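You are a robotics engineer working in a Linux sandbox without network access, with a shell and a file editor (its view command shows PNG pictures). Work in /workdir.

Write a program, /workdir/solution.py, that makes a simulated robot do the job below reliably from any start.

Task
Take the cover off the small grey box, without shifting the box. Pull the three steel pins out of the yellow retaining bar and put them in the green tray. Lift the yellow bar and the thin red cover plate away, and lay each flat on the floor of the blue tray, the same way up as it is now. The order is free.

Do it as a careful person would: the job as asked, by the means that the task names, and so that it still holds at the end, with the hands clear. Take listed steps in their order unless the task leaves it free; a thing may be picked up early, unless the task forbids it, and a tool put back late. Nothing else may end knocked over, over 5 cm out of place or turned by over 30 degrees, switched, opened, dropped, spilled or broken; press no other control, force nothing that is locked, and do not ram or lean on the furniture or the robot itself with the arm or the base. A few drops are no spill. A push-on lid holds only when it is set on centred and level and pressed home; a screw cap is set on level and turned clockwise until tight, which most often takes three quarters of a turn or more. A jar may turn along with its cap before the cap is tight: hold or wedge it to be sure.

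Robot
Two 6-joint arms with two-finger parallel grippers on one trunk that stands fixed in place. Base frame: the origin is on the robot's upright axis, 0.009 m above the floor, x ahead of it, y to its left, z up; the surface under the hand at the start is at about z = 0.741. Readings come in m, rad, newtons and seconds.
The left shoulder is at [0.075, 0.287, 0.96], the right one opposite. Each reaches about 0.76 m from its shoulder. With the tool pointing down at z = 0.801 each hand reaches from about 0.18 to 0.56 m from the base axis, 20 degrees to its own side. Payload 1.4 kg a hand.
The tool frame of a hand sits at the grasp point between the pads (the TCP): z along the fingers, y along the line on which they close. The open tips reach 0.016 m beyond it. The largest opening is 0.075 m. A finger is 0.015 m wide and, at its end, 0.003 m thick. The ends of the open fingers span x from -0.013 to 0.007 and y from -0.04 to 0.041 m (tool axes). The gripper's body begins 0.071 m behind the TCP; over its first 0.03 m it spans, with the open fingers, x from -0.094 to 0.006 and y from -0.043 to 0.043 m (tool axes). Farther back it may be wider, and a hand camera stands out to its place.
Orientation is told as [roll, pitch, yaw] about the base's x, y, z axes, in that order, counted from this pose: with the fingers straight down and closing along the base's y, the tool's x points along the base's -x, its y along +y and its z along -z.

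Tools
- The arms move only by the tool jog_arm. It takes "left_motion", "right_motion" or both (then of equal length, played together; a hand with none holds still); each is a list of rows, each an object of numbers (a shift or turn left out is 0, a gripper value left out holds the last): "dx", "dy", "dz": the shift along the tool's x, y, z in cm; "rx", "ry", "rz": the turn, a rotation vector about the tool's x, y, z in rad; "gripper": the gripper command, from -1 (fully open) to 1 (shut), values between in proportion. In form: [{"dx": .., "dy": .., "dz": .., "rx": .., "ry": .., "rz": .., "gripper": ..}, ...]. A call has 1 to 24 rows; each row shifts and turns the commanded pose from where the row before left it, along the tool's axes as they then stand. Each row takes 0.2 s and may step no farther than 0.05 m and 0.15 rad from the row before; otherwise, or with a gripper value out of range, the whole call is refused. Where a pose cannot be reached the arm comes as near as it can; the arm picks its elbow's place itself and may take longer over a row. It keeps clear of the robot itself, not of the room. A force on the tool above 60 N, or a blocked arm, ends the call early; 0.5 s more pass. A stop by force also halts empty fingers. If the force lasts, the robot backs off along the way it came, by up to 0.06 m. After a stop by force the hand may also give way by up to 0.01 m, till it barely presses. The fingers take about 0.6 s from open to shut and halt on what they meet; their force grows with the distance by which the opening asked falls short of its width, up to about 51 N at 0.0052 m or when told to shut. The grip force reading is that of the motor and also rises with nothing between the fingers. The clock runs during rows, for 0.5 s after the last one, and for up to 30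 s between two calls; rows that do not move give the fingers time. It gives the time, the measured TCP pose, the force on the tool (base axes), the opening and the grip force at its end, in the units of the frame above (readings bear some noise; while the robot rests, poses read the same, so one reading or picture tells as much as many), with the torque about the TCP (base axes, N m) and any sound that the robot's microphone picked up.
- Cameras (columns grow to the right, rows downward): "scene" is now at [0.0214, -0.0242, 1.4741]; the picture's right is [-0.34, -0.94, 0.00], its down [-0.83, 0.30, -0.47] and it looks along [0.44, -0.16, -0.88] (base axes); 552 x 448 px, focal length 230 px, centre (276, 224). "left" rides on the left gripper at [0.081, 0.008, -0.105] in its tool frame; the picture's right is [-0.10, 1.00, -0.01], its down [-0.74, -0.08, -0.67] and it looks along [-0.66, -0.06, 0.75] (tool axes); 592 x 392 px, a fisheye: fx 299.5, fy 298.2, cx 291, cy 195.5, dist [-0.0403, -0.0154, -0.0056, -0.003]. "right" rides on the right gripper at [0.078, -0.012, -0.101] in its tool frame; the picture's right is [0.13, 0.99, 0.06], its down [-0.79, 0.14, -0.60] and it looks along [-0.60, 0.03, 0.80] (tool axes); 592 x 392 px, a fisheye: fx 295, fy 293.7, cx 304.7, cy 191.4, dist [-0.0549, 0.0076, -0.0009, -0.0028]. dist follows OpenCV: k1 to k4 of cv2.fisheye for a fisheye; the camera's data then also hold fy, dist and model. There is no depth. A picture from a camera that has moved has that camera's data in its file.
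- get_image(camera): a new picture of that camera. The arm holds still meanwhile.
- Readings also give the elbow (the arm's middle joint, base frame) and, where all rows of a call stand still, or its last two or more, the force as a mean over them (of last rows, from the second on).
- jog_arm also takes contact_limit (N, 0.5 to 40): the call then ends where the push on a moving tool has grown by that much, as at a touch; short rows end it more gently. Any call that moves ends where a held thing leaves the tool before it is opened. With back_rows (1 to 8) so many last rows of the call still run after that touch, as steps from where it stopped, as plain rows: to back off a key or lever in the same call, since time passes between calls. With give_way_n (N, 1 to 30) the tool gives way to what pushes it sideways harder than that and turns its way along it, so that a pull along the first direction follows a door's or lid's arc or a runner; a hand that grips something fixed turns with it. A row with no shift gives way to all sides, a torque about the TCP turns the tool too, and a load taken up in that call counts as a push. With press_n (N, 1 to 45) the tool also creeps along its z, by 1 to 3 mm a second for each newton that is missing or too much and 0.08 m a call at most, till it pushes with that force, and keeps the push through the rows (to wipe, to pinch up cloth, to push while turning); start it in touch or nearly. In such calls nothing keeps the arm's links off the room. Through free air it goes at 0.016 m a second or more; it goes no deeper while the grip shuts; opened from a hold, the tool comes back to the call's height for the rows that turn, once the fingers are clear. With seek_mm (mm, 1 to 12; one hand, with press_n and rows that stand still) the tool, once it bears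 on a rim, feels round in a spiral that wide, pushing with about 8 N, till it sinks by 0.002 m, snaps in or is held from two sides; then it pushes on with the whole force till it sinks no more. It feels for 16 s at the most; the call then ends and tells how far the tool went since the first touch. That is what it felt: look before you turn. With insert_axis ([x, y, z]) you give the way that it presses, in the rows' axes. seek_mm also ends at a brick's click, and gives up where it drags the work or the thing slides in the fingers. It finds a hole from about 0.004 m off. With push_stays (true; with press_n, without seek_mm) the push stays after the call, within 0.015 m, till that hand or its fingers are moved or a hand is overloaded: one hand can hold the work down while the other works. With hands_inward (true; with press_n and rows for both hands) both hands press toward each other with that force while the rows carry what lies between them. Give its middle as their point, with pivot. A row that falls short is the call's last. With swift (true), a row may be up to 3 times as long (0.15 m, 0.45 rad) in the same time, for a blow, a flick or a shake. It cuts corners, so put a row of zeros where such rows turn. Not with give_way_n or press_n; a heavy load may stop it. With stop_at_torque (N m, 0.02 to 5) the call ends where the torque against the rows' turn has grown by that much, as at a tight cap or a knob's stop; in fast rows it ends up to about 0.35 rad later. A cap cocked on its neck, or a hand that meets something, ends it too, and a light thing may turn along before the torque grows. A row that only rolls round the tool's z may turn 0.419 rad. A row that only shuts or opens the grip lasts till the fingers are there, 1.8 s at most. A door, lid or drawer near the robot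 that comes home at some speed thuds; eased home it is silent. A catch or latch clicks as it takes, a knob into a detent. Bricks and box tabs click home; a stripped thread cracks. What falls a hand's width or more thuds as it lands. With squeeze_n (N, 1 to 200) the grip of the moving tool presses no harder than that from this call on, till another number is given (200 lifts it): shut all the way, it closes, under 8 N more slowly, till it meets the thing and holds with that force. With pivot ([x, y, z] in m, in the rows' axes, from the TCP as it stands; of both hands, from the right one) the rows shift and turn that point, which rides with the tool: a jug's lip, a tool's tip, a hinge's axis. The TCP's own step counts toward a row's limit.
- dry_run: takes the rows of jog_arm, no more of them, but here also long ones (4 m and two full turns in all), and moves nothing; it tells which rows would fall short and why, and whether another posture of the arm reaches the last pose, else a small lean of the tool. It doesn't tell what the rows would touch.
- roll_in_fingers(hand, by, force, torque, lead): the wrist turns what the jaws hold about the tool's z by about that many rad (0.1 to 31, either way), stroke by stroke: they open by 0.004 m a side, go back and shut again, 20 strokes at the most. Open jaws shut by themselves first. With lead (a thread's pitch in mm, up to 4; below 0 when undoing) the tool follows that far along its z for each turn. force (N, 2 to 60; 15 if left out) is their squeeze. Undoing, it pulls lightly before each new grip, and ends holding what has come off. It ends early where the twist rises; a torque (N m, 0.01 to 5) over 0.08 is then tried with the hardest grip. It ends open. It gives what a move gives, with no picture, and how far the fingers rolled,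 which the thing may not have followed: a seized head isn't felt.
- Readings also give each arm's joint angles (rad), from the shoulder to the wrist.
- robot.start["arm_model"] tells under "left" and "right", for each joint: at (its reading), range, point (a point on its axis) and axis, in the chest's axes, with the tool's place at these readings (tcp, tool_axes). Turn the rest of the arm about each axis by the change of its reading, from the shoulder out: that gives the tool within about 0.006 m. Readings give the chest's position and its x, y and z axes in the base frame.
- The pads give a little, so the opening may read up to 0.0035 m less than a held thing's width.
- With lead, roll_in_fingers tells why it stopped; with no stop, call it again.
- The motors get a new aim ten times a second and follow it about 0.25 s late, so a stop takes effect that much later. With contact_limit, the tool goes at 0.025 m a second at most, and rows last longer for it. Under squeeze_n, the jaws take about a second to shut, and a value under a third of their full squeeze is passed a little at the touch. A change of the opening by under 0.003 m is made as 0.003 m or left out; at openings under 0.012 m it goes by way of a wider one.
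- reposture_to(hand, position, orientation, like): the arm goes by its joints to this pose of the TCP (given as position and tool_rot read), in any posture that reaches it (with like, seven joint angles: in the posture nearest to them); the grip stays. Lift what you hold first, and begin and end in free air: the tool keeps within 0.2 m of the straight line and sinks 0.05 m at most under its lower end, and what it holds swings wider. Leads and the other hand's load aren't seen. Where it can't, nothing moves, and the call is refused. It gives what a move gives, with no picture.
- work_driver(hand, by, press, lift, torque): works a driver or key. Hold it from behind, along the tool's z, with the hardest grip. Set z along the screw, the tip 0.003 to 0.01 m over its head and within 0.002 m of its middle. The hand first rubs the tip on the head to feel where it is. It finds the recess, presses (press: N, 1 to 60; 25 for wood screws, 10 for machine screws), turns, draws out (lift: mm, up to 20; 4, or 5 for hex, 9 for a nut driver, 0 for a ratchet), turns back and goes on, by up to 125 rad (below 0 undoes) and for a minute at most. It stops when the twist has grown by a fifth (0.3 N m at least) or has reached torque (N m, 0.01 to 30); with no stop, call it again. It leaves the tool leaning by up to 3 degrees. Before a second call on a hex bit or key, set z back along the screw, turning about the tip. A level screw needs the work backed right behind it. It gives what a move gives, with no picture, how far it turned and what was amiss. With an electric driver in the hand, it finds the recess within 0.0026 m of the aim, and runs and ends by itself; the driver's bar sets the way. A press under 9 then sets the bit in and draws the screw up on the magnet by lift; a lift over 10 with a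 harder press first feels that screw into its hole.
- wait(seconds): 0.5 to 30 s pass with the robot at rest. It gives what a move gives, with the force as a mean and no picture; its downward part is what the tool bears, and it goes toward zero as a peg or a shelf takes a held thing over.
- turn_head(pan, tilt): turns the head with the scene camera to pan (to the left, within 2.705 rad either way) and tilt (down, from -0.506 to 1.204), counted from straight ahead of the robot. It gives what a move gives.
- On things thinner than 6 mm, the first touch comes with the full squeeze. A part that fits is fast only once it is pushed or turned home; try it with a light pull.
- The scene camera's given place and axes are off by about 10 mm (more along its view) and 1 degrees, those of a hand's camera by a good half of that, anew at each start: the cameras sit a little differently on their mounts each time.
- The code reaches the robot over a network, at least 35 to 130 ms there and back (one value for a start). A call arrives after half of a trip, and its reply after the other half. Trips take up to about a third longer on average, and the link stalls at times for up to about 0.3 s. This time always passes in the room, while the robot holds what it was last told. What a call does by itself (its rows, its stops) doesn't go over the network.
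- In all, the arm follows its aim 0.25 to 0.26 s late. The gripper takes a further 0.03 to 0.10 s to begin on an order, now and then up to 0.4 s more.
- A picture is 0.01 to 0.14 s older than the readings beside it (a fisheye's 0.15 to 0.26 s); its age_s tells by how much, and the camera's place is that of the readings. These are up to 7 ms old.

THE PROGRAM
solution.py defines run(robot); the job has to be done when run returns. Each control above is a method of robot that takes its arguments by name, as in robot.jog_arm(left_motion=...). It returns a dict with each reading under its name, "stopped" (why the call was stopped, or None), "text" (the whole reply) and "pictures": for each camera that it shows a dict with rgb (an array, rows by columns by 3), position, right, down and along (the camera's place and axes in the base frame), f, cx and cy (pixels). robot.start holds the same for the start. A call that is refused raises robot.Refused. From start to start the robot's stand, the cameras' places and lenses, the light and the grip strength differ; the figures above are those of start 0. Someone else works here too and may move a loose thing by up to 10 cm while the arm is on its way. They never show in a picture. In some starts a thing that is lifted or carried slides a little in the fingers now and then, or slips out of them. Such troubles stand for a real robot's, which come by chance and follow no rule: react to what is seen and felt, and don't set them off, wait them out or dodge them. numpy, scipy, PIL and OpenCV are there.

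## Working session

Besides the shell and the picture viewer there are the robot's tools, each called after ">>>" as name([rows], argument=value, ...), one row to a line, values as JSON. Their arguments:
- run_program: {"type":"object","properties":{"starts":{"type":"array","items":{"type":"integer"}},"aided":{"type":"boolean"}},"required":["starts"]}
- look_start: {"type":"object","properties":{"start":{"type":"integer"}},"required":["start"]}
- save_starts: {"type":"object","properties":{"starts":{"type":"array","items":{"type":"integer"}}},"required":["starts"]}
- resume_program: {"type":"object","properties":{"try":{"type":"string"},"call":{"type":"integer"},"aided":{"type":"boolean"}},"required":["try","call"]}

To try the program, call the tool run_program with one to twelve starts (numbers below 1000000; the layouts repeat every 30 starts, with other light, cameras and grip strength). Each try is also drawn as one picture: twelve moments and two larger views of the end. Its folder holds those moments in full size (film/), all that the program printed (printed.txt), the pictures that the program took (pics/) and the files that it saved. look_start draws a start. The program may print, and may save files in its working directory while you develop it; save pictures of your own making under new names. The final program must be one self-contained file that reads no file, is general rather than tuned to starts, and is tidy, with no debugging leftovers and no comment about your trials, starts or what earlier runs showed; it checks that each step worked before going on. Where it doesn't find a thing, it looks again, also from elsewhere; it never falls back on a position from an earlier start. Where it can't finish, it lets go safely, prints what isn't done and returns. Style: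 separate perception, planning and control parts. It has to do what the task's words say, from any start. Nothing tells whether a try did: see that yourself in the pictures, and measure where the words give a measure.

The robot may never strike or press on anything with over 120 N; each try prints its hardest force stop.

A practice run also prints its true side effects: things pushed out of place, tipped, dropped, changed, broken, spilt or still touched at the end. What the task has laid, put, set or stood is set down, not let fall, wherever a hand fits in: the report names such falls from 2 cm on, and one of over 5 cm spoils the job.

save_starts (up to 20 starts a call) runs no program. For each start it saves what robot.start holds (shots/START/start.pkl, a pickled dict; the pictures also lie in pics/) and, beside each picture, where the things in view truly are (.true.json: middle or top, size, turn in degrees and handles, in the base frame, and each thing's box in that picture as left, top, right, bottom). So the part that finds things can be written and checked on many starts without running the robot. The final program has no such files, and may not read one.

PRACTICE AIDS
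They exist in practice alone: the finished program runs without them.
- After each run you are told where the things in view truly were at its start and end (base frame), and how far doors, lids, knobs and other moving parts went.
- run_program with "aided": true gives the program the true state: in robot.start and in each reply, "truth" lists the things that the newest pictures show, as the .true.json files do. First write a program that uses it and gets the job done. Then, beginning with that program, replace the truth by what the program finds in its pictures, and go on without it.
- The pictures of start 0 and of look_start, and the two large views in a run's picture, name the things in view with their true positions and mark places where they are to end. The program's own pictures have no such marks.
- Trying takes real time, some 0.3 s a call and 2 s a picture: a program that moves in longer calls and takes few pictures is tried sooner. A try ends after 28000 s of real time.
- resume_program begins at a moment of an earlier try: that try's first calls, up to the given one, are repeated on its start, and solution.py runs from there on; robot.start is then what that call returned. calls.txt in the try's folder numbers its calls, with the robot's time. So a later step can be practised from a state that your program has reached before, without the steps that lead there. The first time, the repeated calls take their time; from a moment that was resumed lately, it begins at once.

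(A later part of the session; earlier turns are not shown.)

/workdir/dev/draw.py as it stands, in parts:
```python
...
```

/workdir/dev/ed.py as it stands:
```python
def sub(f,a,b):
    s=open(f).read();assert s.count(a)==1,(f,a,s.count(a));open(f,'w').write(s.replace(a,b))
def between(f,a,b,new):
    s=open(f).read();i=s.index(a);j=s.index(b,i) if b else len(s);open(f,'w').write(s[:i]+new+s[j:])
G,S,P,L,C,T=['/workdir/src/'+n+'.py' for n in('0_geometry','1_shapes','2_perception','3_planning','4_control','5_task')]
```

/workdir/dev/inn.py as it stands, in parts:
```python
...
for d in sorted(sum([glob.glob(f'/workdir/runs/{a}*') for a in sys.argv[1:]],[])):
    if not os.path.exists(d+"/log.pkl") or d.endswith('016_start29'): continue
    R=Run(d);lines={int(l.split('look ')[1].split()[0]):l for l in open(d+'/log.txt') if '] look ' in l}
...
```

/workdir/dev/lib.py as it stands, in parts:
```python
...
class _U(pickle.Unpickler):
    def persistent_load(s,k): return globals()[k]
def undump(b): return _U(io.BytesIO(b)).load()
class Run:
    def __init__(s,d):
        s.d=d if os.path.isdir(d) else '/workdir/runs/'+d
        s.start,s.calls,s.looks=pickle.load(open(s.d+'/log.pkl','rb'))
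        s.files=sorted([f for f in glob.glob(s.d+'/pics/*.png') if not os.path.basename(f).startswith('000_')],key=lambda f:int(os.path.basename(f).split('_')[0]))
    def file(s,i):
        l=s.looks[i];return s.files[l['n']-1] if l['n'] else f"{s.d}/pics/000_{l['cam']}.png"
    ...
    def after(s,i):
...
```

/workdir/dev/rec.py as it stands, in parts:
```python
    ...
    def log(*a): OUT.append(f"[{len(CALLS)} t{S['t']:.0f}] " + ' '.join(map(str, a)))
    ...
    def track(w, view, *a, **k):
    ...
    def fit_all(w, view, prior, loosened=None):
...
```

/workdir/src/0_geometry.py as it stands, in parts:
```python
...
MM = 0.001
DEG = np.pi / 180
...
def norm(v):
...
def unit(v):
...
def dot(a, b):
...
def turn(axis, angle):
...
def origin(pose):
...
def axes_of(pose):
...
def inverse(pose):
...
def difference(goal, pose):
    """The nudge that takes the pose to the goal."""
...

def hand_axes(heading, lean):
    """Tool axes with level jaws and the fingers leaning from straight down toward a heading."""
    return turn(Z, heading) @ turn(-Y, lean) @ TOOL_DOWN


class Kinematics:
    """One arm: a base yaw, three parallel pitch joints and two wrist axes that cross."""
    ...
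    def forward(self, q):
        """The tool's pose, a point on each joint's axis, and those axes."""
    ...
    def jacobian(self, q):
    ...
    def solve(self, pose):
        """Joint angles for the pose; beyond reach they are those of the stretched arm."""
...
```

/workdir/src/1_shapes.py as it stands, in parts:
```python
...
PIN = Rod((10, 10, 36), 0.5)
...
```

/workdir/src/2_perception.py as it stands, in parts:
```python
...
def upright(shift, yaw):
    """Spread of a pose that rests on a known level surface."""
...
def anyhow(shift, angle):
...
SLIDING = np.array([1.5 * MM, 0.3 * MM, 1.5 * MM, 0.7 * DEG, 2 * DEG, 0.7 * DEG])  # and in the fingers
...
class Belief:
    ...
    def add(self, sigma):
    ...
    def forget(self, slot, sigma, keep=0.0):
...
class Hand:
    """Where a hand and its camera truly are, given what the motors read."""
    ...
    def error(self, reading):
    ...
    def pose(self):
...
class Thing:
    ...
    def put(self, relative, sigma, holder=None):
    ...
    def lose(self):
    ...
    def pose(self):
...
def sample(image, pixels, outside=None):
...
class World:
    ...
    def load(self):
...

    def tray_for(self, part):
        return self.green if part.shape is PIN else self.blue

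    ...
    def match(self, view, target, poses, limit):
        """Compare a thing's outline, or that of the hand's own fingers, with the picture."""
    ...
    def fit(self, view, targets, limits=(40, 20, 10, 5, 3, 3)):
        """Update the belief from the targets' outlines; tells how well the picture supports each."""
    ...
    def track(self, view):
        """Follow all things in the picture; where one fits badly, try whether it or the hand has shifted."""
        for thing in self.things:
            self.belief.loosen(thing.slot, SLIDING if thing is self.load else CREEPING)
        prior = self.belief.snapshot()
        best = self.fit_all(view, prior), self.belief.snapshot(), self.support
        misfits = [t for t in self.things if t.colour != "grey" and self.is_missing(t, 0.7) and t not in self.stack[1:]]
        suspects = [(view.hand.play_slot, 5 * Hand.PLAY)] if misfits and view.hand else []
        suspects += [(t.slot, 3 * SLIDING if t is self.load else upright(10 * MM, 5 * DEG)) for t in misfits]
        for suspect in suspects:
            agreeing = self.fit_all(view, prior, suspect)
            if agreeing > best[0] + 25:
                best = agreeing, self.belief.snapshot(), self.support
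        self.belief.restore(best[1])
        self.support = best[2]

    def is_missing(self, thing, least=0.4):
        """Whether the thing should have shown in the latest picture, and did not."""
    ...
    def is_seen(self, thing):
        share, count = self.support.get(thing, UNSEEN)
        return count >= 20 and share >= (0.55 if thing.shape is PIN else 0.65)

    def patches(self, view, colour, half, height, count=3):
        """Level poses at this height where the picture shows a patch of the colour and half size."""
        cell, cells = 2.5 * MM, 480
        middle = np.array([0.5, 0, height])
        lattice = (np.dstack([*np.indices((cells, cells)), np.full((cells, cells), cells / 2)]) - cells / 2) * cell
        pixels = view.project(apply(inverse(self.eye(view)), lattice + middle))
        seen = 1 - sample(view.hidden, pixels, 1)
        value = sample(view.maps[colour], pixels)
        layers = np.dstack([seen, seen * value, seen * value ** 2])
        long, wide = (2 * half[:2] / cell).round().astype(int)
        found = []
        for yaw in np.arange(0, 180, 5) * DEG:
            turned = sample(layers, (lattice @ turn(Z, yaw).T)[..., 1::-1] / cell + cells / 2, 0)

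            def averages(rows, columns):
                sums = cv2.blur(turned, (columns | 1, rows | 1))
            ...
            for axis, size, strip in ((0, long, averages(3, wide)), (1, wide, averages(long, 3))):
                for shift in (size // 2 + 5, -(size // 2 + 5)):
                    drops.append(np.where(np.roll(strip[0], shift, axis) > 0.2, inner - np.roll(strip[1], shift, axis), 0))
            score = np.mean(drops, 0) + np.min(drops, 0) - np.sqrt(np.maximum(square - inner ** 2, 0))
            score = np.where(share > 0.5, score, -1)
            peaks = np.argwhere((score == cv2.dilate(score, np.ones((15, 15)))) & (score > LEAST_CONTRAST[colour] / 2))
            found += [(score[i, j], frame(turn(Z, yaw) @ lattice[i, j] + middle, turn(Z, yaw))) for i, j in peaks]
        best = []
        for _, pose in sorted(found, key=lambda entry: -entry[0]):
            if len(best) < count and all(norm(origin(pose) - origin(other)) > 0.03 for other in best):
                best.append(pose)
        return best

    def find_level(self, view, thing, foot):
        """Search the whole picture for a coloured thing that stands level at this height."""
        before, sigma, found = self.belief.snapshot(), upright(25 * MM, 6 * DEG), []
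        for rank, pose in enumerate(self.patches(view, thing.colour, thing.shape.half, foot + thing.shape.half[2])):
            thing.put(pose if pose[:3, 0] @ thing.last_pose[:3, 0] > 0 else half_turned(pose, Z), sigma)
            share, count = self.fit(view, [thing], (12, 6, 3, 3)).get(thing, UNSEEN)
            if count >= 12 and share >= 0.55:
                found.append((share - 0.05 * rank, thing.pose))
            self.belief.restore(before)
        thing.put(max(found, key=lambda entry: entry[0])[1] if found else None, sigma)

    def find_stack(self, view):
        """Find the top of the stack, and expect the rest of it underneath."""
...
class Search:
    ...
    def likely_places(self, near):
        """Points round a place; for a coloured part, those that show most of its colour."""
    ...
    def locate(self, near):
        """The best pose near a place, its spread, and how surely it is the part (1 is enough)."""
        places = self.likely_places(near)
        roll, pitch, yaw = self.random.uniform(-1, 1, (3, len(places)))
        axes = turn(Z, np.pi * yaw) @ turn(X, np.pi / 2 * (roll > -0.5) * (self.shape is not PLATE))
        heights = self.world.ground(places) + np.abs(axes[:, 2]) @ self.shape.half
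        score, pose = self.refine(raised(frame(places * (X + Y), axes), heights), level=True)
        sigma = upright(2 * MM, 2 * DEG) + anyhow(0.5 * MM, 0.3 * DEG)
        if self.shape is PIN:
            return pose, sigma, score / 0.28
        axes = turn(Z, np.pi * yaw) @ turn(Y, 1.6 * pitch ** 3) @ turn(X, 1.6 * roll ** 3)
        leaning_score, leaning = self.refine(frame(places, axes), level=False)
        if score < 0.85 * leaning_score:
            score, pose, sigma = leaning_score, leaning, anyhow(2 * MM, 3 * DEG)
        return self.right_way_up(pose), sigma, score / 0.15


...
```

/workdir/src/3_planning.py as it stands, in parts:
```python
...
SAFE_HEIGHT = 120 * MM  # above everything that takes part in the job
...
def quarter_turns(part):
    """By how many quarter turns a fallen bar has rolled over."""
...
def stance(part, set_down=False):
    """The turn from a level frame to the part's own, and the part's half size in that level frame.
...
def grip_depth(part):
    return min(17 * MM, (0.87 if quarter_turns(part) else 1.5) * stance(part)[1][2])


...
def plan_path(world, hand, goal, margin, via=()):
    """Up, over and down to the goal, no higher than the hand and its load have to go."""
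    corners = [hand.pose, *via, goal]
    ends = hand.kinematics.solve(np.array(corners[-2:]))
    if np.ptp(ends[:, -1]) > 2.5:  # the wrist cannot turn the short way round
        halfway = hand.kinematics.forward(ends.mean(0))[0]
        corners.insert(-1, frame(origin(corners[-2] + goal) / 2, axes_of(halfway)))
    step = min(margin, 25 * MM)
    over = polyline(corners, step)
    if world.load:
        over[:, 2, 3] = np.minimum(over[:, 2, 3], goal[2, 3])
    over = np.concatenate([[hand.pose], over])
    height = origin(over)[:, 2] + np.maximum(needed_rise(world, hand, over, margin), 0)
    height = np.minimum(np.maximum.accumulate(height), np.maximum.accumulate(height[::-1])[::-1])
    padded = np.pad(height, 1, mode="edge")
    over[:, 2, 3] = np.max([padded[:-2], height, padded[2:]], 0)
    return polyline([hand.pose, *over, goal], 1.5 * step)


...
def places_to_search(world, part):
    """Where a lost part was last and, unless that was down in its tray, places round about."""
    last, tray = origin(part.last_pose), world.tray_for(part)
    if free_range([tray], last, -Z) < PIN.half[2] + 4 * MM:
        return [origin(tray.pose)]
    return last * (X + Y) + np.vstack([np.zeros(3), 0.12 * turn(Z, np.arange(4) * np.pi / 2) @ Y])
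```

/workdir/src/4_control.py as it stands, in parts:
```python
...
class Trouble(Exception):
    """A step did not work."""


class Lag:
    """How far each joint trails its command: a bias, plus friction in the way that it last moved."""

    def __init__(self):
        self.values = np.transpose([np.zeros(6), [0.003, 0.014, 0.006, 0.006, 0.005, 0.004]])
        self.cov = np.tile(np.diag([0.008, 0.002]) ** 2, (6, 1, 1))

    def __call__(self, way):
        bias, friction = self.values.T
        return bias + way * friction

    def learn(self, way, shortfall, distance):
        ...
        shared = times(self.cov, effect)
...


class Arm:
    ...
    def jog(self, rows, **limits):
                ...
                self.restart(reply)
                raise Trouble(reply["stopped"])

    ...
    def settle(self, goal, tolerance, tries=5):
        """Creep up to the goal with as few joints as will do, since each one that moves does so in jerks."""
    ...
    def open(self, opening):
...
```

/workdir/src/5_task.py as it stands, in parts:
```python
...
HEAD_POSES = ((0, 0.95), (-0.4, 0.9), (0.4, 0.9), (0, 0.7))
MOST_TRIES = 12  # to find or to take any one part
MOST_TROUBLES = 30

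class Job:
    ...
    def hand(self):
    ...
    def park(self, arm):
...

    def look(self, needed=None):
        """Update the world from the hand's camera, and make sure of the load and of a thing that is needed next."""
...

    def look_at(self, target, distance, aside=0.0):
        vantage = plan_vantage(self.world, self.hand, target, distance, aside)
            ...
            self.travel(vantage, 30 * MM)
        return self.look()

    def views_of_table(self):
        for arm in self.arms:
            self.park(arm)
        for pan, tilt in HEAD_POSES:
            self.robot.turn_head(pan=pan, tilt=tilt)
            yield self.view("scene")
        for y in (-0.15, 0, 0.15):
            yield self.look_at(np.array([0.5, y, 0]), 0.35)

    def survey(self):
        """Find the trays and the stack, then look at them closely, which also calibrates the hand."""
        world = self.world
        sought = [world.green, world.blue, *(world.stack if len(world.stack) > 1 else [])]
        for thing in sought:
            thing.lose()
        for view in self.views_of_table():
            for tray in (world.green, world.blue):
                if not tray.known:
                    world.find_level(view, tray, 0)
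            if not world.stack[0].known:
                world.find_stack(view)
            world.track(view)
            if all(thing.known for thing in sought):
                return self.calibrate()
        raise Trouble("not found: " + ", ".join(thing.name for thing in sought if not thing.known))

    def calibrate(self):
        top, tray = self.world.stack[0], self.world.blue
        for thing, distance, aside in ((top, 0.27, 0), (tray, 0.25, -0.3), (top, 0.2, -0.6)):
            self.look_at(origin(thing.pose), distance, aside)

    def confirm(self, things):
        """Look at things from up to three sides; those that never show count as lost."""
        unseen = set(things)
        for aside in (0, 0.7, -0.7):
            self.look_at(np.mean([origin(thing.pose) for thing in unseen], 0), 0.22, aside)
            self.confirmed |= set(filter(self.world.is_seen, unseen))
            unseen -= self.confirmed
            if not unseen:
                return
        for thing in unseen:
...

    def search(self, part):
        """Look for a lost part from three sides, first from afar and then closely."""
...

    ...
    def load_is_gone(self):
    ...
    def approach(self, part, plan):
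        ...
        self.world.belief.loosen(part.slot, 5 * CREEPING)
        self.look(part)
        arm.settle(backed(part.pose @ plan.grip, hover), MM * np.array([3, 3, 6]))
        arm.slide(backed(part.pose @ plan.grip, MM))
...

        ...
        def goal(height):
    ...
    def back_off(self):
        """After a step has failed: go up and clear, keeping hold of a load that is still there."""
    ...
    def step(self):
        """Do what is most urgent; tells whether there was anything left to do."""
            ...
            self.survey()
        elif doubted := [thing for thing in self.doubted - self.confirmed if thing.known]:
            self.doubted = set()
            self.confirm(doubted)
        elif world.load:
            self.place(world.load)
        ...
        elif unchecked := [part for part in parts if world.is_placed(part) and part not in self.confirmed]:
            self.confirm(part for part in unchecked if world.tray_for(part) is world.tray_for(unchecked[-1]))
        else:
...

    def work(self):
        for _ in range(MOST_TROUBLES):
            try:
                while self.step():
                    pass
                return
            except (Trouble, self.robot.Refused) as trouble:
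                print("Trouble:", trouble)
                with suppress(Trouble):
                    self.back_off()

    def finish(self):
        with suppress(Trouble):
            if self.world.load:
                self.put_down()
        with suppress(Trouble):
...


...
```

View /workdir/v/a.png

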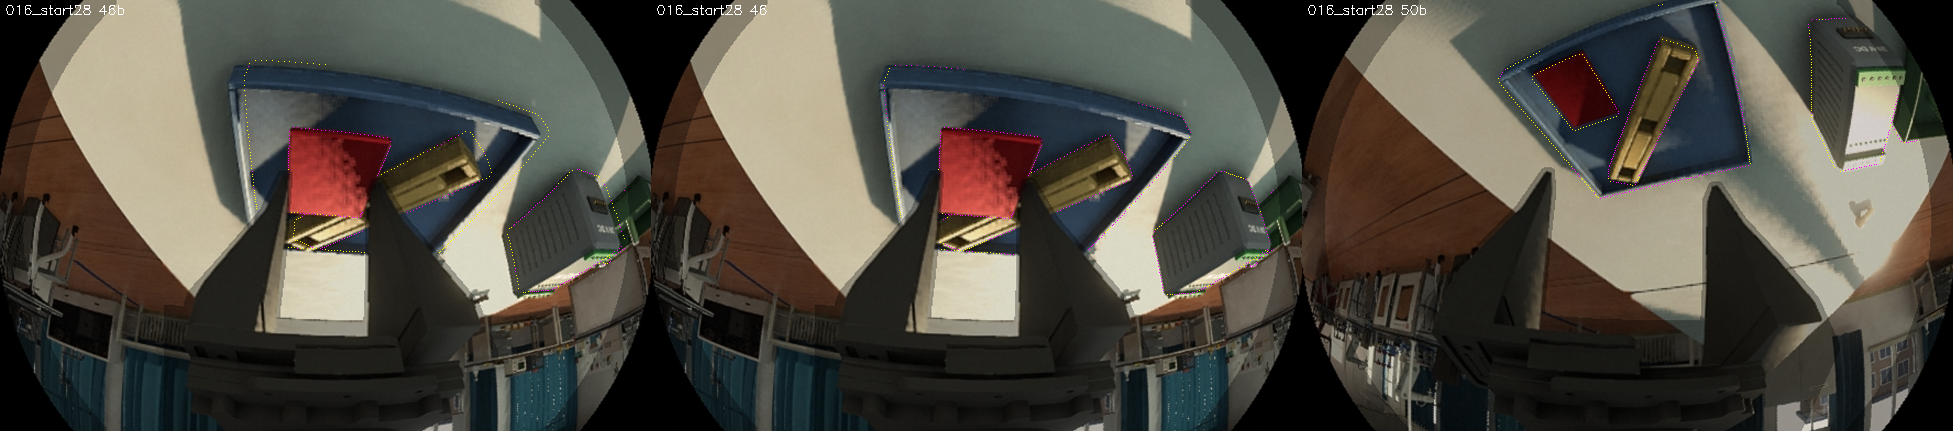

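```bash
cd /workdir && cat > /tmp/x.py <<'E'
import sys; sys.path.insert(0,'/workdir/dev')
from lib import *
for d,rng in(('016_start15',[3,4,5,8,12,30,31,33,39,41,42,46,50,51,52,53,54]),('016_start28',[3,4,5,8,12,33,37,39,40,41,46,47,48,49,50,51])):
  R=Run(d)
  for j in rng:
    l=R.looks[j];b=undump(l['after']);h=b.hands['right'];c=[c for c in R.calls[:l['call']] if 'right_position' in c[2]][-1][2]
    q=np.array(c['right_joint angles'])[[0,1,3,4,5,6]]
    print(j,'fk-read',difference(h.kinematics.forward(q)[0],h.reading)*anyhow(1e3,1/DEG),'dq',(q-h.kinematics.solve(h.reading))/DEG,'err',h.error(h.reading)*anyhow(1e3,1/DEG),'play',b.belief.mean[h.play_slot][:3]*1e3)
E
OMP_NUM_THREADS=1 python3 /tmp/x.py
```

```text
3 fk-read [ 0.2 -0.5 -0.4 -0.1  0.  -0. ] dq [-0.   0.1 -0.   0.   0.1 -0. ] err [ 2.6  5.4 -1.5  1.3 -2.2 -1.5] play [ 0.   0.2 -0.1]
4 fk-read [ 0.4 -0.2  0.6 -0.  -0.1 -0. ] dq [-0.   0.  -0.1  0.   0.1 -0. ] err [ 3.7  1.9  0.2  1.2 -2.1 -0.9] play [-0.1 -0.2 -0.1]
5 fk-read [ 0.3  0.2 -0.4 -0.1 -0.   0. ] dq [ 0.   0.2 -0.2  0.1  0.  -0. ] err [ 4.2  3.6 -2.7  1.2 -2.  -1.2] play [ 0.4 -0.3 -0.3]
8 fk-read [ 0.  -0.2 -0.3 -0.1 -0.1 -0.1] dq [ 0.  -0.1  0.2 -0.2  0.1  0.1] err [ 1.6  4.2 -3.3  1.5 -2.  -1.3] play [-0.2 -0.1  0.1]
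12 fk-read [-0.   0.1 -0.  -0.  -0.1  0. ] dq [ 0.1 -0.   0.1 -0.1  0.1  0. ] err [ 0.8  6.7 -4.9  1.8 -1.6 -1.5] play [-0.4  0.3 -0. ]
30 fk-read [ 0.1 -0.7 -0.4 -0.1  0.  -0.1] dq [-0.   0.   0.1  0.   0.1  0.1] err [ 4.   6.4 -3.1  1.3 -1.6 -1.1] play [ 0.3  0.1 -0.1]
31 fk-read [ 0.2 -0.2  0.5 -0.  -0.1 -0.1] dq [-0.  -0.1  0.1 -0.1  0.1  0. ] err [ 3.   2.5  0.6  1.1 -1.9 -1. ] play [-0.4  0.2 -0.2]
33 fk-read [ 0.3  0.1  0.4  0.  -0.1 -0.1] dq [ 0.  -0.1  0.  -0.1  0.   0.1] err [ 4.2  4.3 -1.3  1.1 -1.9 -1.2] play [-0.  -0.   0.4]
39 fk-read [ 0.3  0.1  0.  -0.1 -0.1  0. ] dq [ 0.   0.1 -0.1  0.   0.1 -0.1] err [ 4.1 -3.3  1.2  0.9 -2.  -0.9] play [-0.  -1.9 -1.6]
41 fk-read [ 0.7 -0.7  0.1 -0.1 -0.1 -0.1] dq [-0.   0.  -0.1 -0.   0.1 -0. ] err [ 4.6 -3.8  1.6  0.9 -1.9 -0.9] play [ 0.5 -2.  -1.4]
42 fk-read [ 0.2 -0.1  0.  -0.1 -0.1 -0. ] dq [ 0.   0.  -0.1  0.   0.1 -0.1] err [ 4.  -3.   2.   0.9 -1.9 -0.8] play [ 0.  -1.4 -1.1]
46 fk-read [ 0.   0.6  0.4 -0.  -0.1  0. ] dq [ 0.1 -0.1  0.  -0.1  0.1  0.1] err [ 4.1  1.1 -0.3  0.9 -2.  -1. ] play [-0.1  0.1 -0.7]
50 fk-read [ 0.3 -0.7 -0.  -0.1 -0.1 -0.1] dq [-0.  -0.1  0.1 -0.1  0.1 -0. ] err [ 7.7 -6.3 -5.   0.6 -1.3 -1.8] play [ 3.4 -5.1 -7. ]
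51 fk-read [ 0.3 -0.2  0.1 -0.1 -0.  -0.1] dq [-0.   0.  -0.1  0.   0.1 -0. ] err [ 6.9 -4.8 -3.4  0.6 -1.4 -1.6] play [ 2.7 -3.7 -5.5]
52 fk-read [ 0.2 -0.   0.1 -0.  -0.1  0. ] dq [ 0.  -0.  -0.  -0.   0.1 -0. ] err [ 5.9 -3.9 -3.1  0.6 -1.3 -1.5] play [ 1.9 -2.8 -5. ]
53 fk-read [-0.4  0.4 -0.2 -0.1  0.   0.1] dq [ 0.1  0.  -0.   0.   0.  -0. ] err [ 7.5 -4.7 -4.3  0.6 -1.4 -1.4] play [ 3.3 -3.4 -6. ]
54 fk-read [-0.3  0.2 -0.3 -0.   0.1 -0. ] dq [ 0.   0.1 -0.1  0.1  0.   0. ] err [ 4.6 -0.3  0.4  0.8 -1.9 -0.9] play [ 0.  -0.7 -0.5]
3 fk-read [-0.3 -0.4 -0.2 -0.1  0.  -0. ] dq [-0.  -0.1  0.2 -0.   0.   0. ] err [ 3.8 -6.8 -3.6 -1.   3.2 -1.8] play [ 0.1 -0.   0.1]
4 fk-read [ 0.  -0.4 -0.2  0.1  0.  -0. ] dq [-0.1 -0.   0.1 -0.1 -0.1 -0. ] err [-2.4 -3.2 -6.3 -0.2  3.9 -1.6] play [-0.8  0.9  0.7]
5 fk-read [ 0.1  0.1  0.2  0.  -0.  -0.1] dq [ 0.  -0.   0.  -0.   0.   0.1] err [  5.7 -10.7  -4.1  -2.1   3.8  -1.3] play [ 1.2 -0.   0.4]
8 fk-read [0.2 0.1 0.2 0.1 0.  0. ] dq [-0.   0.  -0.1  0.1 -0.1 -0. ] err [ 4.2 -9.5 -0.6 -1.2  4.9 -1.7] play [ 1.4 -1.1  0.2]
12 fk-read [ 0.1 -0.2 -0.2 -0.1  0.1 -0. ] dq [-0.   0.1 -0.1  0.2  0.  -0. ] err [ 10.7 -14.3  -3.4  -3.    4.1  -1.7] play [ 0.4 -0.3 -0.9]
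33 fk-read [ 0.3 -0.2 -0.2 -0.  -0.  -0. ] dq [-0.  0. -0. -0.  0. -0.] err [ 3.9 -9.6 -6.1 -1.6  4.4 -1.3] play [ 0.9 -0.2  0.8]
37 fk-read [-0.5 -0.4 -0.3  0.   0.1 -0.1] dq [-0.  -0.   0.1  0.  -0.   0.1] err [-3.1 -7.7 -7.7 -0.4  5.  -1.1] play [-1.5 -0.3 -1.1]
39 fk-read [-0.1  0.  -0.5  0.   0.  -0.1] dq [-0.   0.   0.  -0.  -0.   0.1] err [-3.2 -7.  -7.8 -0.4  5.2 -1. ] play [-1.5  0.3 -0.7]
40 fk-read [-0.3  0.3 -0.8  0.   0.1 -0. ] dq [ 0.   0.1  0.  -0.1 -0.   0.1] err [-3.3 -8.4 -9.1 -0.1  5.1 -1.1] play [-1.6 -0.8 -1.5]
41 fk-read [ 0.1 -0.6  0.2  0.1 -0.  -0.1] dq [-0.1 -0.2  0.2 -0.2 -0.   0.1] err [  4.  -11.2  -4.9  -1.7   4.5  -1.3] play [ 1.3 -1.1  0.4]
46 fk-read [ 0.1  0.3  0.3  0.  -0.1  0. ] dq [ 0.  -0.1  0.2 -0.2 -0.  -0. ] err [-9.1 -3.3 -5.1  0.3  5.  -1. ] play [-4.1  1.4  0.3]
47 fk-read [-0.1  0.2  0.3  0.1 -0.  -0. ] dq [ 0.  -0.1  0.1 -0.1 -0.1  0.1] err [-11.7  -1.   -7.2   0.3   5.1  -1. ] play [-6.7  3.6 -2.1]
48 fk-read [-0.1  0.3 -0.   0.1  0.   0.1] dq [-0.  -0.   0.1 -0.  -0.1 -0. ] err [-12.8  -1.   -7.    0.4   5.1  -1. ] play [-7.6  3.6 -1.9]
49 fk-read [-0.4 -0.4  0.4  0.1 -0.  -0. ] dq [-0.1 -0.3  0.4 -0.2 -0.1 -0. ] err [-13.5  -0.7  -7.6   0.4   5.4  -0.7] play [-8.3  3.8 -2.2]
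50 fk-read [-0.5 -0.1 -0.6  0.1  0.1 -0.1] dq [-0.   0.   0.1  0.  -0.1  0.1] err [-3.9 -4.9 -5.6 -0.3  5.2 -1. ] play [-0.6  1.2  0.2]
51 fk-read [-0.3  0.4  0.   0.1 -0.   0.1] dq [ 0.  -0.   0.1 -0.1 -0.   0. ] err [  8.4 -12.4  -1.4  -3.2   3.8  -1.2] play [-0.1 -0.4  0.6]
```

```bash
cd /workdir && cat > /tmp/g.py <<'E'
import sys; sys.path.insert(0,'/workdir/dev')
from lib import *
D={}
for d in sorted(glob.glob('/workdir/runs/01[356]*')):
    if d.endswith('016_start29'): continue
    R=Run(d);F=undump(R.looks[-1]['after']);rows=[]
    for j,l in enumerate(R.looks):
        if j<3 or 'after' not in l or l['cam']!='right': continue
        W,v=R.after(j);h=W.hands['right'];Fh=F.hands['right']
        eye=W.eye(v);near=min(('green','blue','box'),key=lambda n:norm(origin(getattr(W,n).pose-h.pose)))
        eye=getattr(F,near).pose@inverse(getattr(W,near).pose)@eye
        for t in W.things:
            if t.holder is None and t not in(W.green,W.blue,W.box): t.put(F.box.pose@inverse(W.box.pose)@t.pose,anyhow(.3*MM,.2*DEG))
        for n in('green','blue','box'): getattr(W,n).put(getattr(F,n).pose,anyhow(.2*MM,.1*DEG))
        W.belief.forget(h.mount_slot,anyhow(1e-6,1e-6));W.belief.mean[h.mount_slot]=F.belief.mean[h.mount_slot]
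        W.belief.forget(h.slot,np.r_[np.full(18,1e-7),anyhow(4*MM,1*DEG)]);W.belief.mean[h.play_slot]=difference(eye@inverse(h.mount),h.reading)
        W.fit(v,[t for t in W.things if t.shape is not PIN],(10,5,3,3))
        rows.append((j,h.reading,W.belief.mean[h.play_slot].copy(),W.belief.cov[h.play_slot,h.play_slot].copy(),l['call']))
    D[d[14:]]=(R.start,rows,[(c[2].get('right_joint angles')) for c in R.calls])
pickle.dump(D,open('/tmp/err.pkl','wb'))
E
time OMP_NUM_THREADS=1 python3 /tmp/g.py
cat > /tmp/h.py <<'E'
import sys; sys.path.insert(0,'/workdir/dev')
from lib import *
from scipy.optimize import minimize
from scipy.linalg import block_diag,cho_factor,cho_solve
D=pickle.load(open('/tmp/err.pkl','rb'));data=[]
for k,(st,rows,qs) in D.items():
    K=Kinematics(st,'right');keep=[];last=None
    for r in rows:
        q=K.solve(r[1])
        if last is None or norm(q-last)>.06: keep.append(r);last=q
    rd=np.array([r[1] for r in keep]);q=K.solve(rd);J=K.jacobian(q);_,pts,ax=K.forward(q);n=len(q)
    y=np.concatenate([r[2] for r in keep]);N=block_diag(*[r[3] for r in keep])
    ks={}
    def lin(A): A=A.reshape(6*n,-1);return A@A.T
    Z6=lambda m:np.zeros((n,6,m))
    ks['joint']=lin(J)*(2*DEG)**2
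    A=Z6(3);A[:,:3]=axes_of(rd);ks['toolp']=lin(A)*(2*MM)**2
    A=Z6(3);A[:,3:]=axes_of(rd);ks['toolr']=lin(A)*DEG**2
    A=Z6(3);A[:,:3]=np.eye(3);ks['basep']=lin(A)*(12*MM)**2
    A=Z6(3);A[:,3:]=np.eye(3);A[:,:3]=np.cross((origin(rd)-K.shoulder)[:,None,:],np.eye(3));ks['baser']=lin(A)*DEG**2
    ks['gain']=lin(J*(q-q.mean(0))[:,None])*.01**2
    links=np.diff(pts,axis=1);A=Z6(3);A[:,:3]=unit(links[:,1:4]).swapaxes(1,2);ks['len']=lin(A)*(3*MM)**2
    def tw(a,p): return np.concatenate([np.cross(a,origin(rd)-p),a],-1)
    ks['twist']=lin(np.stack([tw(a,pts[:,i+1]) for i in(1,2,3) for a in(unit(links[:,i]),np.cross(unit(links[:,i]),ax[:,i]))],-1))*(.5*DEG)**2
    mids=np.concatenate([(pts[:,1:]+pts[:,:-1])/2,origin(rd)[:,None]*.3+pts[:,-1:]*.7],1);m=[0,1.2,1,.4,.4,.7]
    tq=np.stack([sum(m[b]*dot(np.cross(mids[:,b]-pts[:,i],-9.8*Z),ax[:,i]) for b in range(i,6)) for i in range(6)],1)
    ks['sag']=lin(J*tq[:,None])*(.1*DEG)**2
    for ell in(.1,.3,1.): ks[f'j{ell}']=sum(lin(J[...,i])*np.kron(np.exp(-.5*((q[:,None,i]-q[:,i])/ell)**2),np.ones((6,6))) for i in range(6))*(.1*DEG)**2
    for ell in(.25,.7):
        G=np.exp(-.5*(norm(q[:,None]-q)/ell)**2);ks[f'fp{ell}']=np.kron(G,np.diag(anyhow(MM,0)**2));ks[f'fr{ell}']=np.kron(G,np.diag(anyhow(0,.2*DEG)**2))
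    ks['jwhite']=block_diag(*(J@J.swapaxes(1,2)))*(.05*DEG)**2
    ks['white']=np.kron(np.eye(n),np.diag(anyhow(.3*MM,.05*DEG)**2));ks['N']=N
    data.append((y*1e3,np.array(list(ks.values()))*1e6))
names=list(ks)
def f(t):
    L=0;g=0
    for y,Ks in data:
        C=np.tensordot(np.exp(2*t),Ks,1);c=cho_factor(C);Ci=cho_solve(c,np.eye(len(y)));a=Ci@y
        L+=.5*y@a+np.log(np.diag(c[0])).sum();g=g+np.tensordot(Ks,Ci-np.outer(a,a),2)*np.exp(2*t)
    return L,g
r=minimize(f,np.zeros(len(names)),jac=True,method='L-BFGS-B',bounds=[(-4,3)]*len(names),options=dict(maxiter=60))
print(r.fun,{n:round(float(np.exp(t)),2) for n,t in zip(names,r.x)})
E
time OMP_NUM_THREADS=2 python3 /tmp/h.py
```

```text
Traceback (most recent call last):
  File "/tmp/g.py", line 9, in <module>
    W,v=R.after(j);h=W.hands['right'];Fh=F.hands['right']
        ~~~~~~~^^^
  File "/workdir/dev/lib.py", line 20, in after
    W0,v=s.before(i)
         ~~~~~~~~^^^
  File "/workdir/dev/lib.py", line 18, in before
    W=undump(s.looks[i]['world']);return W,W.view_of(s.looks[i]['cam'],s.pic(i))
                                           ~~~~~~~~~^^^^^^^^^^^^^^^^^^^^^^^^^^^^
  File "/workdir/src/2_perception.py", line 335, in view_of
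    hand.forget_play()
    ~~~~~~~~~~~~~~~~^^
  File "/workdir/src/2_perception.py", line 101, in forget_play
    self.belief.forget(self.play_slot, self.PLAY, 0.9 * np.exp(-moved / 0.1))
                       ^^^^^^^^^^^^^^
AttributeError: 'Hand' object has no attribute 'play_slot'

real	0m0.283s
user	0m0.233s
sys	0m0.045s
Traceback (most recent call last):
  File "/tmp/h.py", line 5, in <module>
    D=pickle.load(open('/tmp/err.pkl','rb'));data=[]
                  ~~~~^^^^^^^^^^^^^^^^^^^^^
FileNotFoundError: [Errno 2] No such file or directory: '/tmp/err.pkl'

real	0m0.328s
user	0m0.481s
sys	0m0.032s
```

```bash
cd /workdir && python3 - <<'E'
import sys; sys.path.insert(0,'dev')
from ed import *
sub('dev/lib.py',"def undump(b): return _U(io.BytesIO(b)).load()","""def undump(b):
    W=_U(io.BytesIO(b)).load()
    for h in W.hands.values():
        if not hasattr(h,'play_slot'): h.play_slot=slice(h.slot.stop-6,h.slot.stop)
    if not hasattr(W,'stack'): W.stack=[W.box]
    for t in (W.green,W.blue,W.box,*W.parts): t.__dict__.setdefault('last_pose',np.eye(4))
    return W""")
E
time OMP_NUM_THREADS=1 python3 /tmp/g.py; time OMP_NUM_THREADS=1 python3 /tmp/h.py
```

```text
3914.1671760156496 {'joint': 0.74, 'toolp': 0.55, 'toolr': 0.07, 'basep': 0.53, 'baser': 0.57, 'gain': 0.02, 'len': 0.5, 'twist': 0.13, 'sag': 0.67, 'j0.1': 0.02, 'j0.3': 0.56, 'j1.0': 0.38, 'fp0.25': 0.59, 'fr0.25': 0.46, 'fp0.7': 0.03, 'fr0.7': 0.45, 'jwhite': 0.59, 'white': 0.02, 'N': 0.66}
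real	2m17.273s
user	2m12.329s
sys	0m3.428s

real	0m3.005s
user	0m2.817s
sys	0m0.184s
```

```bash
cd /workdir && sed -i 's/    data.append((y\*1e3,np.array(list(ks.values()))\*1e6))/    data.append((y*1e3,np.array(list(ks.values()))*1e6));meta.append((k,q,[r[0] for r in keep],J))/; s/;data=\[\]/;data=[];meta=[]/' /tmp/h.py && cat >> /tmp/h.py <<'E'
for (y,Ks),(k,q,js,J) in zip(data,meta):
    C=np.tensordot(np.exp(2*r.x),Ks,1)
    for i in range(4,len(q)):
        a,b=slice(0,6*i),slice(6*i,6*i+6);G=np.linalg.solve(C[a,a],C[a,b]).T;e=y[b]-G@y[a];S=C[b,b]-G@C[a,b]
        if norm(e[:3])>3.5: print(k,js[i],(q[i]*100).round(),e*anyhow(1,1e-3/DEG),'sd',np.sqrt(np.diag(S))[:3],'dq',np.linalg.solve(J[i],e*1e-3)/DEG,'tot dq',np.linalg.solve(J[i],y[b]*1e-3)/DEG)
E
OMP_NUM_THREADS=1 python3 /tmp/h.py
```

```text
3914.1671760156496 {'joint': 0.74, 'toolp': 0.55, 'toolr': 0.07, 'basep': 0.53, 'baser': 0.57, 'gain': 0.02, 'len': 0.5, 'twist': 0.13, 'sag': 0.67, 'j0.1': 0.02, 'j0.3': 0.56, 'j1.0': 0.38, 'fp0.25': 0.59, 'fr0.25': 0.46, 'fp0.7': 0.03, 'fr0.7': 0.45, 'jwhite': 0.59, 'white': 0.02, 'N': 0.66}
013_start15 35 [ 33. 127.  69.  50. 131. -28.] [ 0.6 -1.8 -3.   0.1  0.2 -0.2] sd [1.  1.  1.2] dq [-0.2  0.4 -0.3 -0.  -0.2  0.1] tot dq [-0.4 -1.8  4.8 -5.   0.1  0.5]
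013_start18 24 [ 58.  93.  85. 101. 157.   4.] [-3.4  0.5 -0.7  0.  -0.1  0.1] sd [0.7 0.7 0.8] dq [ 0.3 -1.1  2.3 -1.2  0.1  0.1] tot dq [  0.3   6.2 -11.7  10.5   1.8   2.4]
013_start18 38 [ 31. 105. 101.  58. 165.  18.] [-3.4  1.2 -1.3  0.2  0.2  0.1] sd [0.8 0.8 0.9] dq [ 0.2 -0.7  1.5 -0.7 -0.2  0.1] tot dq [ 0.6  4.6 -9.5  9.9  1.5  2.7]
013_start24 36 [ 40. 123.  66.  79. 158.   0.] [ 3.5  1.2 -2.6  0.2  0.2  0.2] sd [0.9 0.9 1. ] dq [-0.1  2.4 -4.2  2.  -0.3 -0.1] tot dq [-0.7 -1.4  4.1 -5.3 -0.4  0.6]
016_start15 50 [ 38. 136.  53.  61. 116. -44.] [ 3.1 -3.6 -5.8 -0.2  0.6 -1.2] sd [0.8 0.8 0.9] dq [-0.3  2.1 -3.2  1.4  0.5  0.8] tot dq [-0.6 -1.4  4.6 -5.1  0.7  1.2]
016_start28 15 [ 59.  88.  97.  70. 150. -16.] [ 0.7  3.   2.4 -0.5  0.3  0. ] sd [1. 1. 1.] dq [ 0.3  1.4 -3.2  2.4  0.4  0.1] tot dq [-1.3  5.3 -9.6  9.1 -0.9  0. ]
016_start28 24 [  68.   90.   91.  123.  161. -194.] [-1.7  4.   0.8  0.   0.3  0.5] sd [1.  1.2 0.9] dq [ 0.4  0.6 -1.3  1.  -0.2 -0.1] tot dq [ -1.4   5.8 -10.6   9.9  -1.3  -0.3]
016_start28 40 [ 31. 101. 102.  59. 169.  21.] [ 0.5 -3.8 -1.1  0.9 -0.   0.9] sd [0.4 0.5 0.5] dq [-0.8 -0.6  1.4 -1.3 -1.6 -1.1] tot dq [-1.2  4.3 -7.7  8.1 -1.7  0.2]
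016_start28 46 [ 19. 107.  93.  75. 140. -56.] [-4.3 -0.2  0.9 -0.3  0.3  0.2] sd [0.9 1.  0.9] dq [ 0.1 -1.   1.6 -0.2  0.2 -0.2] tot dq [-0.4  4.2 -8.3  9.2 -0.7  0.7]
016_start28 47 [ 18. 116.  83.  77. 140. -57.] [-2.6  2.2 -2.5  0.1 -0.   0. ] sd [0.5 0.6 0.7] dq [ 0.2 -0.8  2.1 -1.5 -0.   0.3] tot dq [-0.2  3.8 -7.   8.1 -0.9  1. ]
016_start28 51 [ 86.  85. 101. 101. 159.   4.] [ 0.2  2.9  2.  -0.9  0.6 -0.1] sd [0.8 0.8 0.7] dq [ 0.3  2.1 -4.3  3.3  0.3  0.3] tot dq [ -1.9   7.  -13.   11.8  -0.9  -0.4]
```

```bash
cd /workdir && cat > /tmp/x.py <<'E'
import glob,re
o=[]
for f in sorted(glob.glob('/workdir/runs/01[1356]*/log.txt')+glob.glob('/workdir/runs/009*/log.txt')):
    if '016_start29' in f: continue
    for l in open(f):
        if '] look ' not in l: continue
        for i,x in enumerate(l.split('|')[1].split()):
            m=re.match(r'(\w+):([\d.]+)/(\d+)',x)
            if m and i!=2 and not x.startswith('pin') and float(m[2])<.42 and int(m[3])>=20: o.append((float(m[2]),int(m[3]),m[1],f[14:-8],l.split('look ')[1].split()[0]))
for x in sorted(o): print(*x,end='; ')
E
python3 /tmp/x.py
```

```text
0.33 73 red 015_start0 38; 0.36 166 yel 016_start15 32; 0.38 56 red 016_start15 11; 0.38 162 yel 016_start15 36; 0.4 42 blu 016_start15 27; 0.4 166 yel 016_start15 35; 0.41 64 red 016_start2 16; 
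```

```bash
cd /workdir && python3 - <<'E'
import sys; sys.path.insert(0,'dev')
from ed import *
# perception
sub(P,'''        seen = 1 - sample(view.hidden, pixels, 1)
''','''        seen = 1 - sample(view.hidden, pixels, 1)
''')
sub(P,'''        """Level poses at this height where the picture shows a patch of the colour and half size."""''','''        """Scores and level poses, at this height and within reach, of patches of the colour and half size."""''')
sub(P,'''        for _, pose in sorted(found, key=lambda entry: -entry[0]):
            if len(best) < count and all(norm(origin(pose) - origin(other)) > 0.03 for other in best):
                best.append(pose)
''','''        for score, pose in sorted(found, key=lambda entry: -entry[0]):
            apart = all(norm(origin(pose - other)) > 0.03 for _, other in best)
            if len(best) < count and apart and in_work_area(origin(pose)):
                best.append((score, pose))
''')
sub(P,'''for rank, pose in enumerate(self.patches(view, thing.colour, thing.shape.half, foot + thing.shape.half[2])):''','''for score, pose in self.patches(view, thing.colour, thing.shape.half, foot + thing.shape.half[2]):''')
sub(P,'''            if count >= 12 and share >= 0.55:
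                found.append((share - 0.05 * rank, thing.pose))''','''            if count >= 12 and share >= 0.55:
                found.append((score * share, thing.pose))''')
sub(P,'''        suspects = [(view.hand.play_slot, 5 * Hand.PLAY)] if misfits and view.hand else []
        suspects += [(t.slot, 3 * SLIDING if t is self.load else upright(10 * MM, 5 * DEG)) for t in misfits]
        for suspect in suspects:
            agreeing = self.fit_all(view, prior, suspect)
            if agreeing > best[0] + 25:
''','''        suspects = [(view.hand.play_slot, 5 * Hand.PLAY, None)] if misfits and view.hand else []
        suspects += [(t.slot, 3 * SLIDING if t is self.load else upright(10 * MM, 5 * DEG), t) for t in misfits]
        for slot, sigma, thing in suspects:
            agreeing = self.fit_all(view, prior, (slot, sigma))
            if agreeing > best[0] + 25 and not self.is_missing(thing, 0.7):
''')
sub(P,'''        return count >= 20 and share >= (0.55''','''        return count >= 30 and share >= (0.55''')
sub(G,'''def hand_axes(heading, lean):''','''def in_work_area(points):
    """Whether points lie in front of the robot and not far beyond its reach."""
    return (points[..., 0] > 0.2) & (np.abs(points[..., 1]) < 0.5) & (norm(points) < 0.9)


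def hand_axes(heading, lean):''')
sub(P,'''        places = self.likely_places(near)
''','''        places = self.likely_places(near)
''')
# planning
sub(L,'''    return min(17 * MM, (0.87 if quarter_turns(part) else 1.5) * stance(part)[1][2])''','''    height = 2 * stance(part)[1][2]
    return 0.43 * height if quarter_turns(part) else min(17 * MM, 0.75 * height, height - 1.2 * MM)''')
sub(L,'''        over[:, 2, 3] = np.minimum(over[:, 2, 3], goal[2, 3])
''','''        over[:, 2, 3] = np.minimum(over[:, 2, 3], goal[2, 3])
    else:
        over[:, 2, 3] = np.maximum(over[:, 2, 3], SAFE_HEIGHT)
''')
sub(L,'''    """Up, over and down to the goal, no higher than the hand and its load have to go."""''','''    """Up, over and down to the goal: above everything if the hand is empty, else no higher than need be."""''')
sub(L,'''    return last * (X + Y) + np.vstack([np.zeros(3), 0.12 * turn(Z, np.arange(4) * np.pi / 2) @ Y])''','''    places = last * (X + Y) + np.vstack([np.zeros(3), 0.12 * turn(Z, np.arange(4) * np.pi / 2) @ Y])
    return places[in_work_area(places)]''')
# control
sub(C,'''class Lag:''','''class Blocked(Trouble):
    """The arm has met something."""


class Lag:''')
sub(C,'''                raise Trouble(reply["stopped"])''','''                raise (Trouble if "left the tool" in reply["stopped"] else Blocked)(reply["stopped"])''')
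# task
between(T,'    def look(self, needed=None):','    def look_at','''    def look(self, *needed):
        """Update the world from the hand's camera, and make sure of the load and of what is needed next."""
        world = self.world
        if self.load_is_gone():
            raise Trouble(f"the {world.load.name} has left the fingers")
        view = self.view(self.hand.side)
        world.track(view)
        self.doubted |= {t for t in world.things if t.colour != "grey" and world.is_missing(t, 0.2)}
        self.doubted -= {world.load, *filter(world.is_seen, world.things)}
        self.confirmed -= self.doubted
        for thing in needed:
            if world.is_missing(thing) and thing not in self.confirmed:
                self.doubted.add(thing)
                raise Trouble(f"the {thing.name} does not show where it was")
        return view

''')
between(T,'    def views_of_table','    def search','''    def views_of_table(self):
        for pan, tilt in HEAD_POSES:
            for arm in self.arms:
                self.park(arm)
            self.robot.turn_head(pan=pan, tilt=tilt)
            yield self.view("scene")
        for y in (-0.15, 0, 0.15):
            yield self.look_at(np.array([0.5, y, 0]), 0.35)

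    def survey(self):
        """Find the trays and the stack from afar, then make sure of them from nearby."""
        world = self.world
        sought = [world.green, world.blue, world.stack[0]]
        for view in self.views_of_table():
            for tray in (world.green, world.blue):
                if not tray.known:
                    world.find_level(view, tray, 0)
            if not world.stack[0].known:
                world.find_stack(view)
            world.track(view)
            if all(thing.known for thing in sought):
                self.calibrate()
            if all(thing.known for thing in sought):
                return
        raise Hopeless("not found: " + ", ".join(thing.name for thing in sought if not thing.known))

    def calibrate(self):
        """Close looks from several sides tell how the hand and its camera truly stand."""
        world, self.confirmed = self.world, set()
        top = world.stack[0]
        for thing, distance, aside in ((top, 0.27, 0), (world.blue, 0.25, -0.3), (top, 0.2, -0.6)):
            self.look_at(origin(thing.pose), distance, aside)
        for thing in (world.green, world.blue, top):
            if thing is not world.box:
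                self.confirm(thing)

    def confirm(self, thing):
        """Look at a thing from up to three sides; if it never shows, it counts as lost."""
        for aside in (0, 0.7, -0.7):
            if thing not in self.confirmed:
                self.look_at(origin(thing.pose), 0.22, aside)
        self.doubted.discard(thing)
        if thing not in self.confirmed:
            self.world.lose(thing)

''')
sub(T,'''        return self.look()

    def views''','''        view = self.look()
        self.confirmed |= set(filter(self.world.is_seen, self.world.things))
        return view

    def views''')
sub(T,'''        self.look(part)
        arm.settle(backed''','''        self.look(part.holder, part)
        arm.settle(backed''')
between(T,'        elif doubted := ','        elif world.load:','''        elif doubted := [thing for thing in world.things if thing in self.doubted]:
            self.confirm(doubted[0])
''')
sub(T,'''            self.confirm(part for part in unchecked if world.tray_for(part) is world.tray_for(unchecked[-1]))''','''            self.confirm(unchecked[-1])''')
between(T,'    def work(self):','    def finish','''    def work(self):
        patience = PATIENCE
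        while patience > 0:
            try:
                if not self.step():
                    return
            except (Trouble, self.robot.Refused) as trouble:
                print("Trouble:", trouble)
                patience -= getattr(trouble, "gravity", 1)
                if isinstance(trouble, Blocked):
                    self.confirmed, self.doubted = set(), {t for t in self.world.things if t.colour != "grey"}
                with suppress(Trouble):
                    self.back_off()

''')
sub(T,'MOST_TROUBLES = 30','PATIENCE = 30  # the job is given up when the gravity of its troubles adds up to this')
sub(C,'''    """A step did not work."""
''','''    """A step did not work."""
    gravity = 1
''')
sub(C,'''    """The arm has met something."""
''','''    """The arm has met something."""
    gravity = 10


class Hopeless(Trouble):
    """Something that the job cannot do without is nowhere to be seen."""
    gravity = 15
''')
sub(P,'''    def tray_for(self, part):''','''    def lose(self, thing):
        """Forget where a thing is; the stack goes as a whole."""
        for lost in self.stack if thing in self.stack else [thing]:
            lost.lose()

    def tray_for(self, part):''')
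E
sed -n '/def approach/,/def place/p' src/5_task.py
```

```text
    def approach(self, part, plan):
        arm, hover = self.arm, 12 * MM + grip_depth(part)
        tolerance = MM * np.array([1.5, 1.5, 0.6 if part.shape is PLATE else 1.5])
        arm.open(plan.opening)
        self.travel(backed(part.pose @ plan.grip, hover), 15 * MM)
        self.world.belief.loosen(part.slot, 5 * CREEPING)
        self.look(part.holder, part)
        arm.settle(backed(part.pose @ plan.grip, hover), MM * np.array([3, 3, 6]))
        arm.slide(backed(part.pose @ plan.grip, MM))
        for _ in range(6):
            self.look(part)
            if arm.is_at(part.pose @ plan.grip, 1.25 * tolerance):
                return
            arm.settle(part.pose @ plan.grip, tolerance)
        raise Trouble(f"the fingers did not get round the {part.name}")

    def pick(self, part, plan):
        arm, hand, world = self.arm, self.hand, self.world
        self.approach(part, plan)
        self.confirmed, self.doubted = set(), {part}
        world.stack = [thing for thing in world.stack if thing is not part]
        arm.shut(SQUEEZE[part.shape])
        world.belief.loosen(part.slot, 5 * CREEPING)
        self.look()
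        shallow = origin(hand.pose - part.pose @ plan.grip)[2] > 0.45 * grip_depth(part)
        if shallow or not -4 * MM < hand.opening - plan.width < 1.5 * MM:
            raise Trouble(f"the fingers have no good hold on the {part.name}")
        held = inverse(hand.pose) @ part.pose
        arm.slide(raised(hand.pose, 22 * MM if part.shape is PIN else 10 * MM))
        part.put(held, SLIDING / 2, hand)
        self.doubted, self.load_width = set(), plan.width
        self.look()

    def place(self, part):
```

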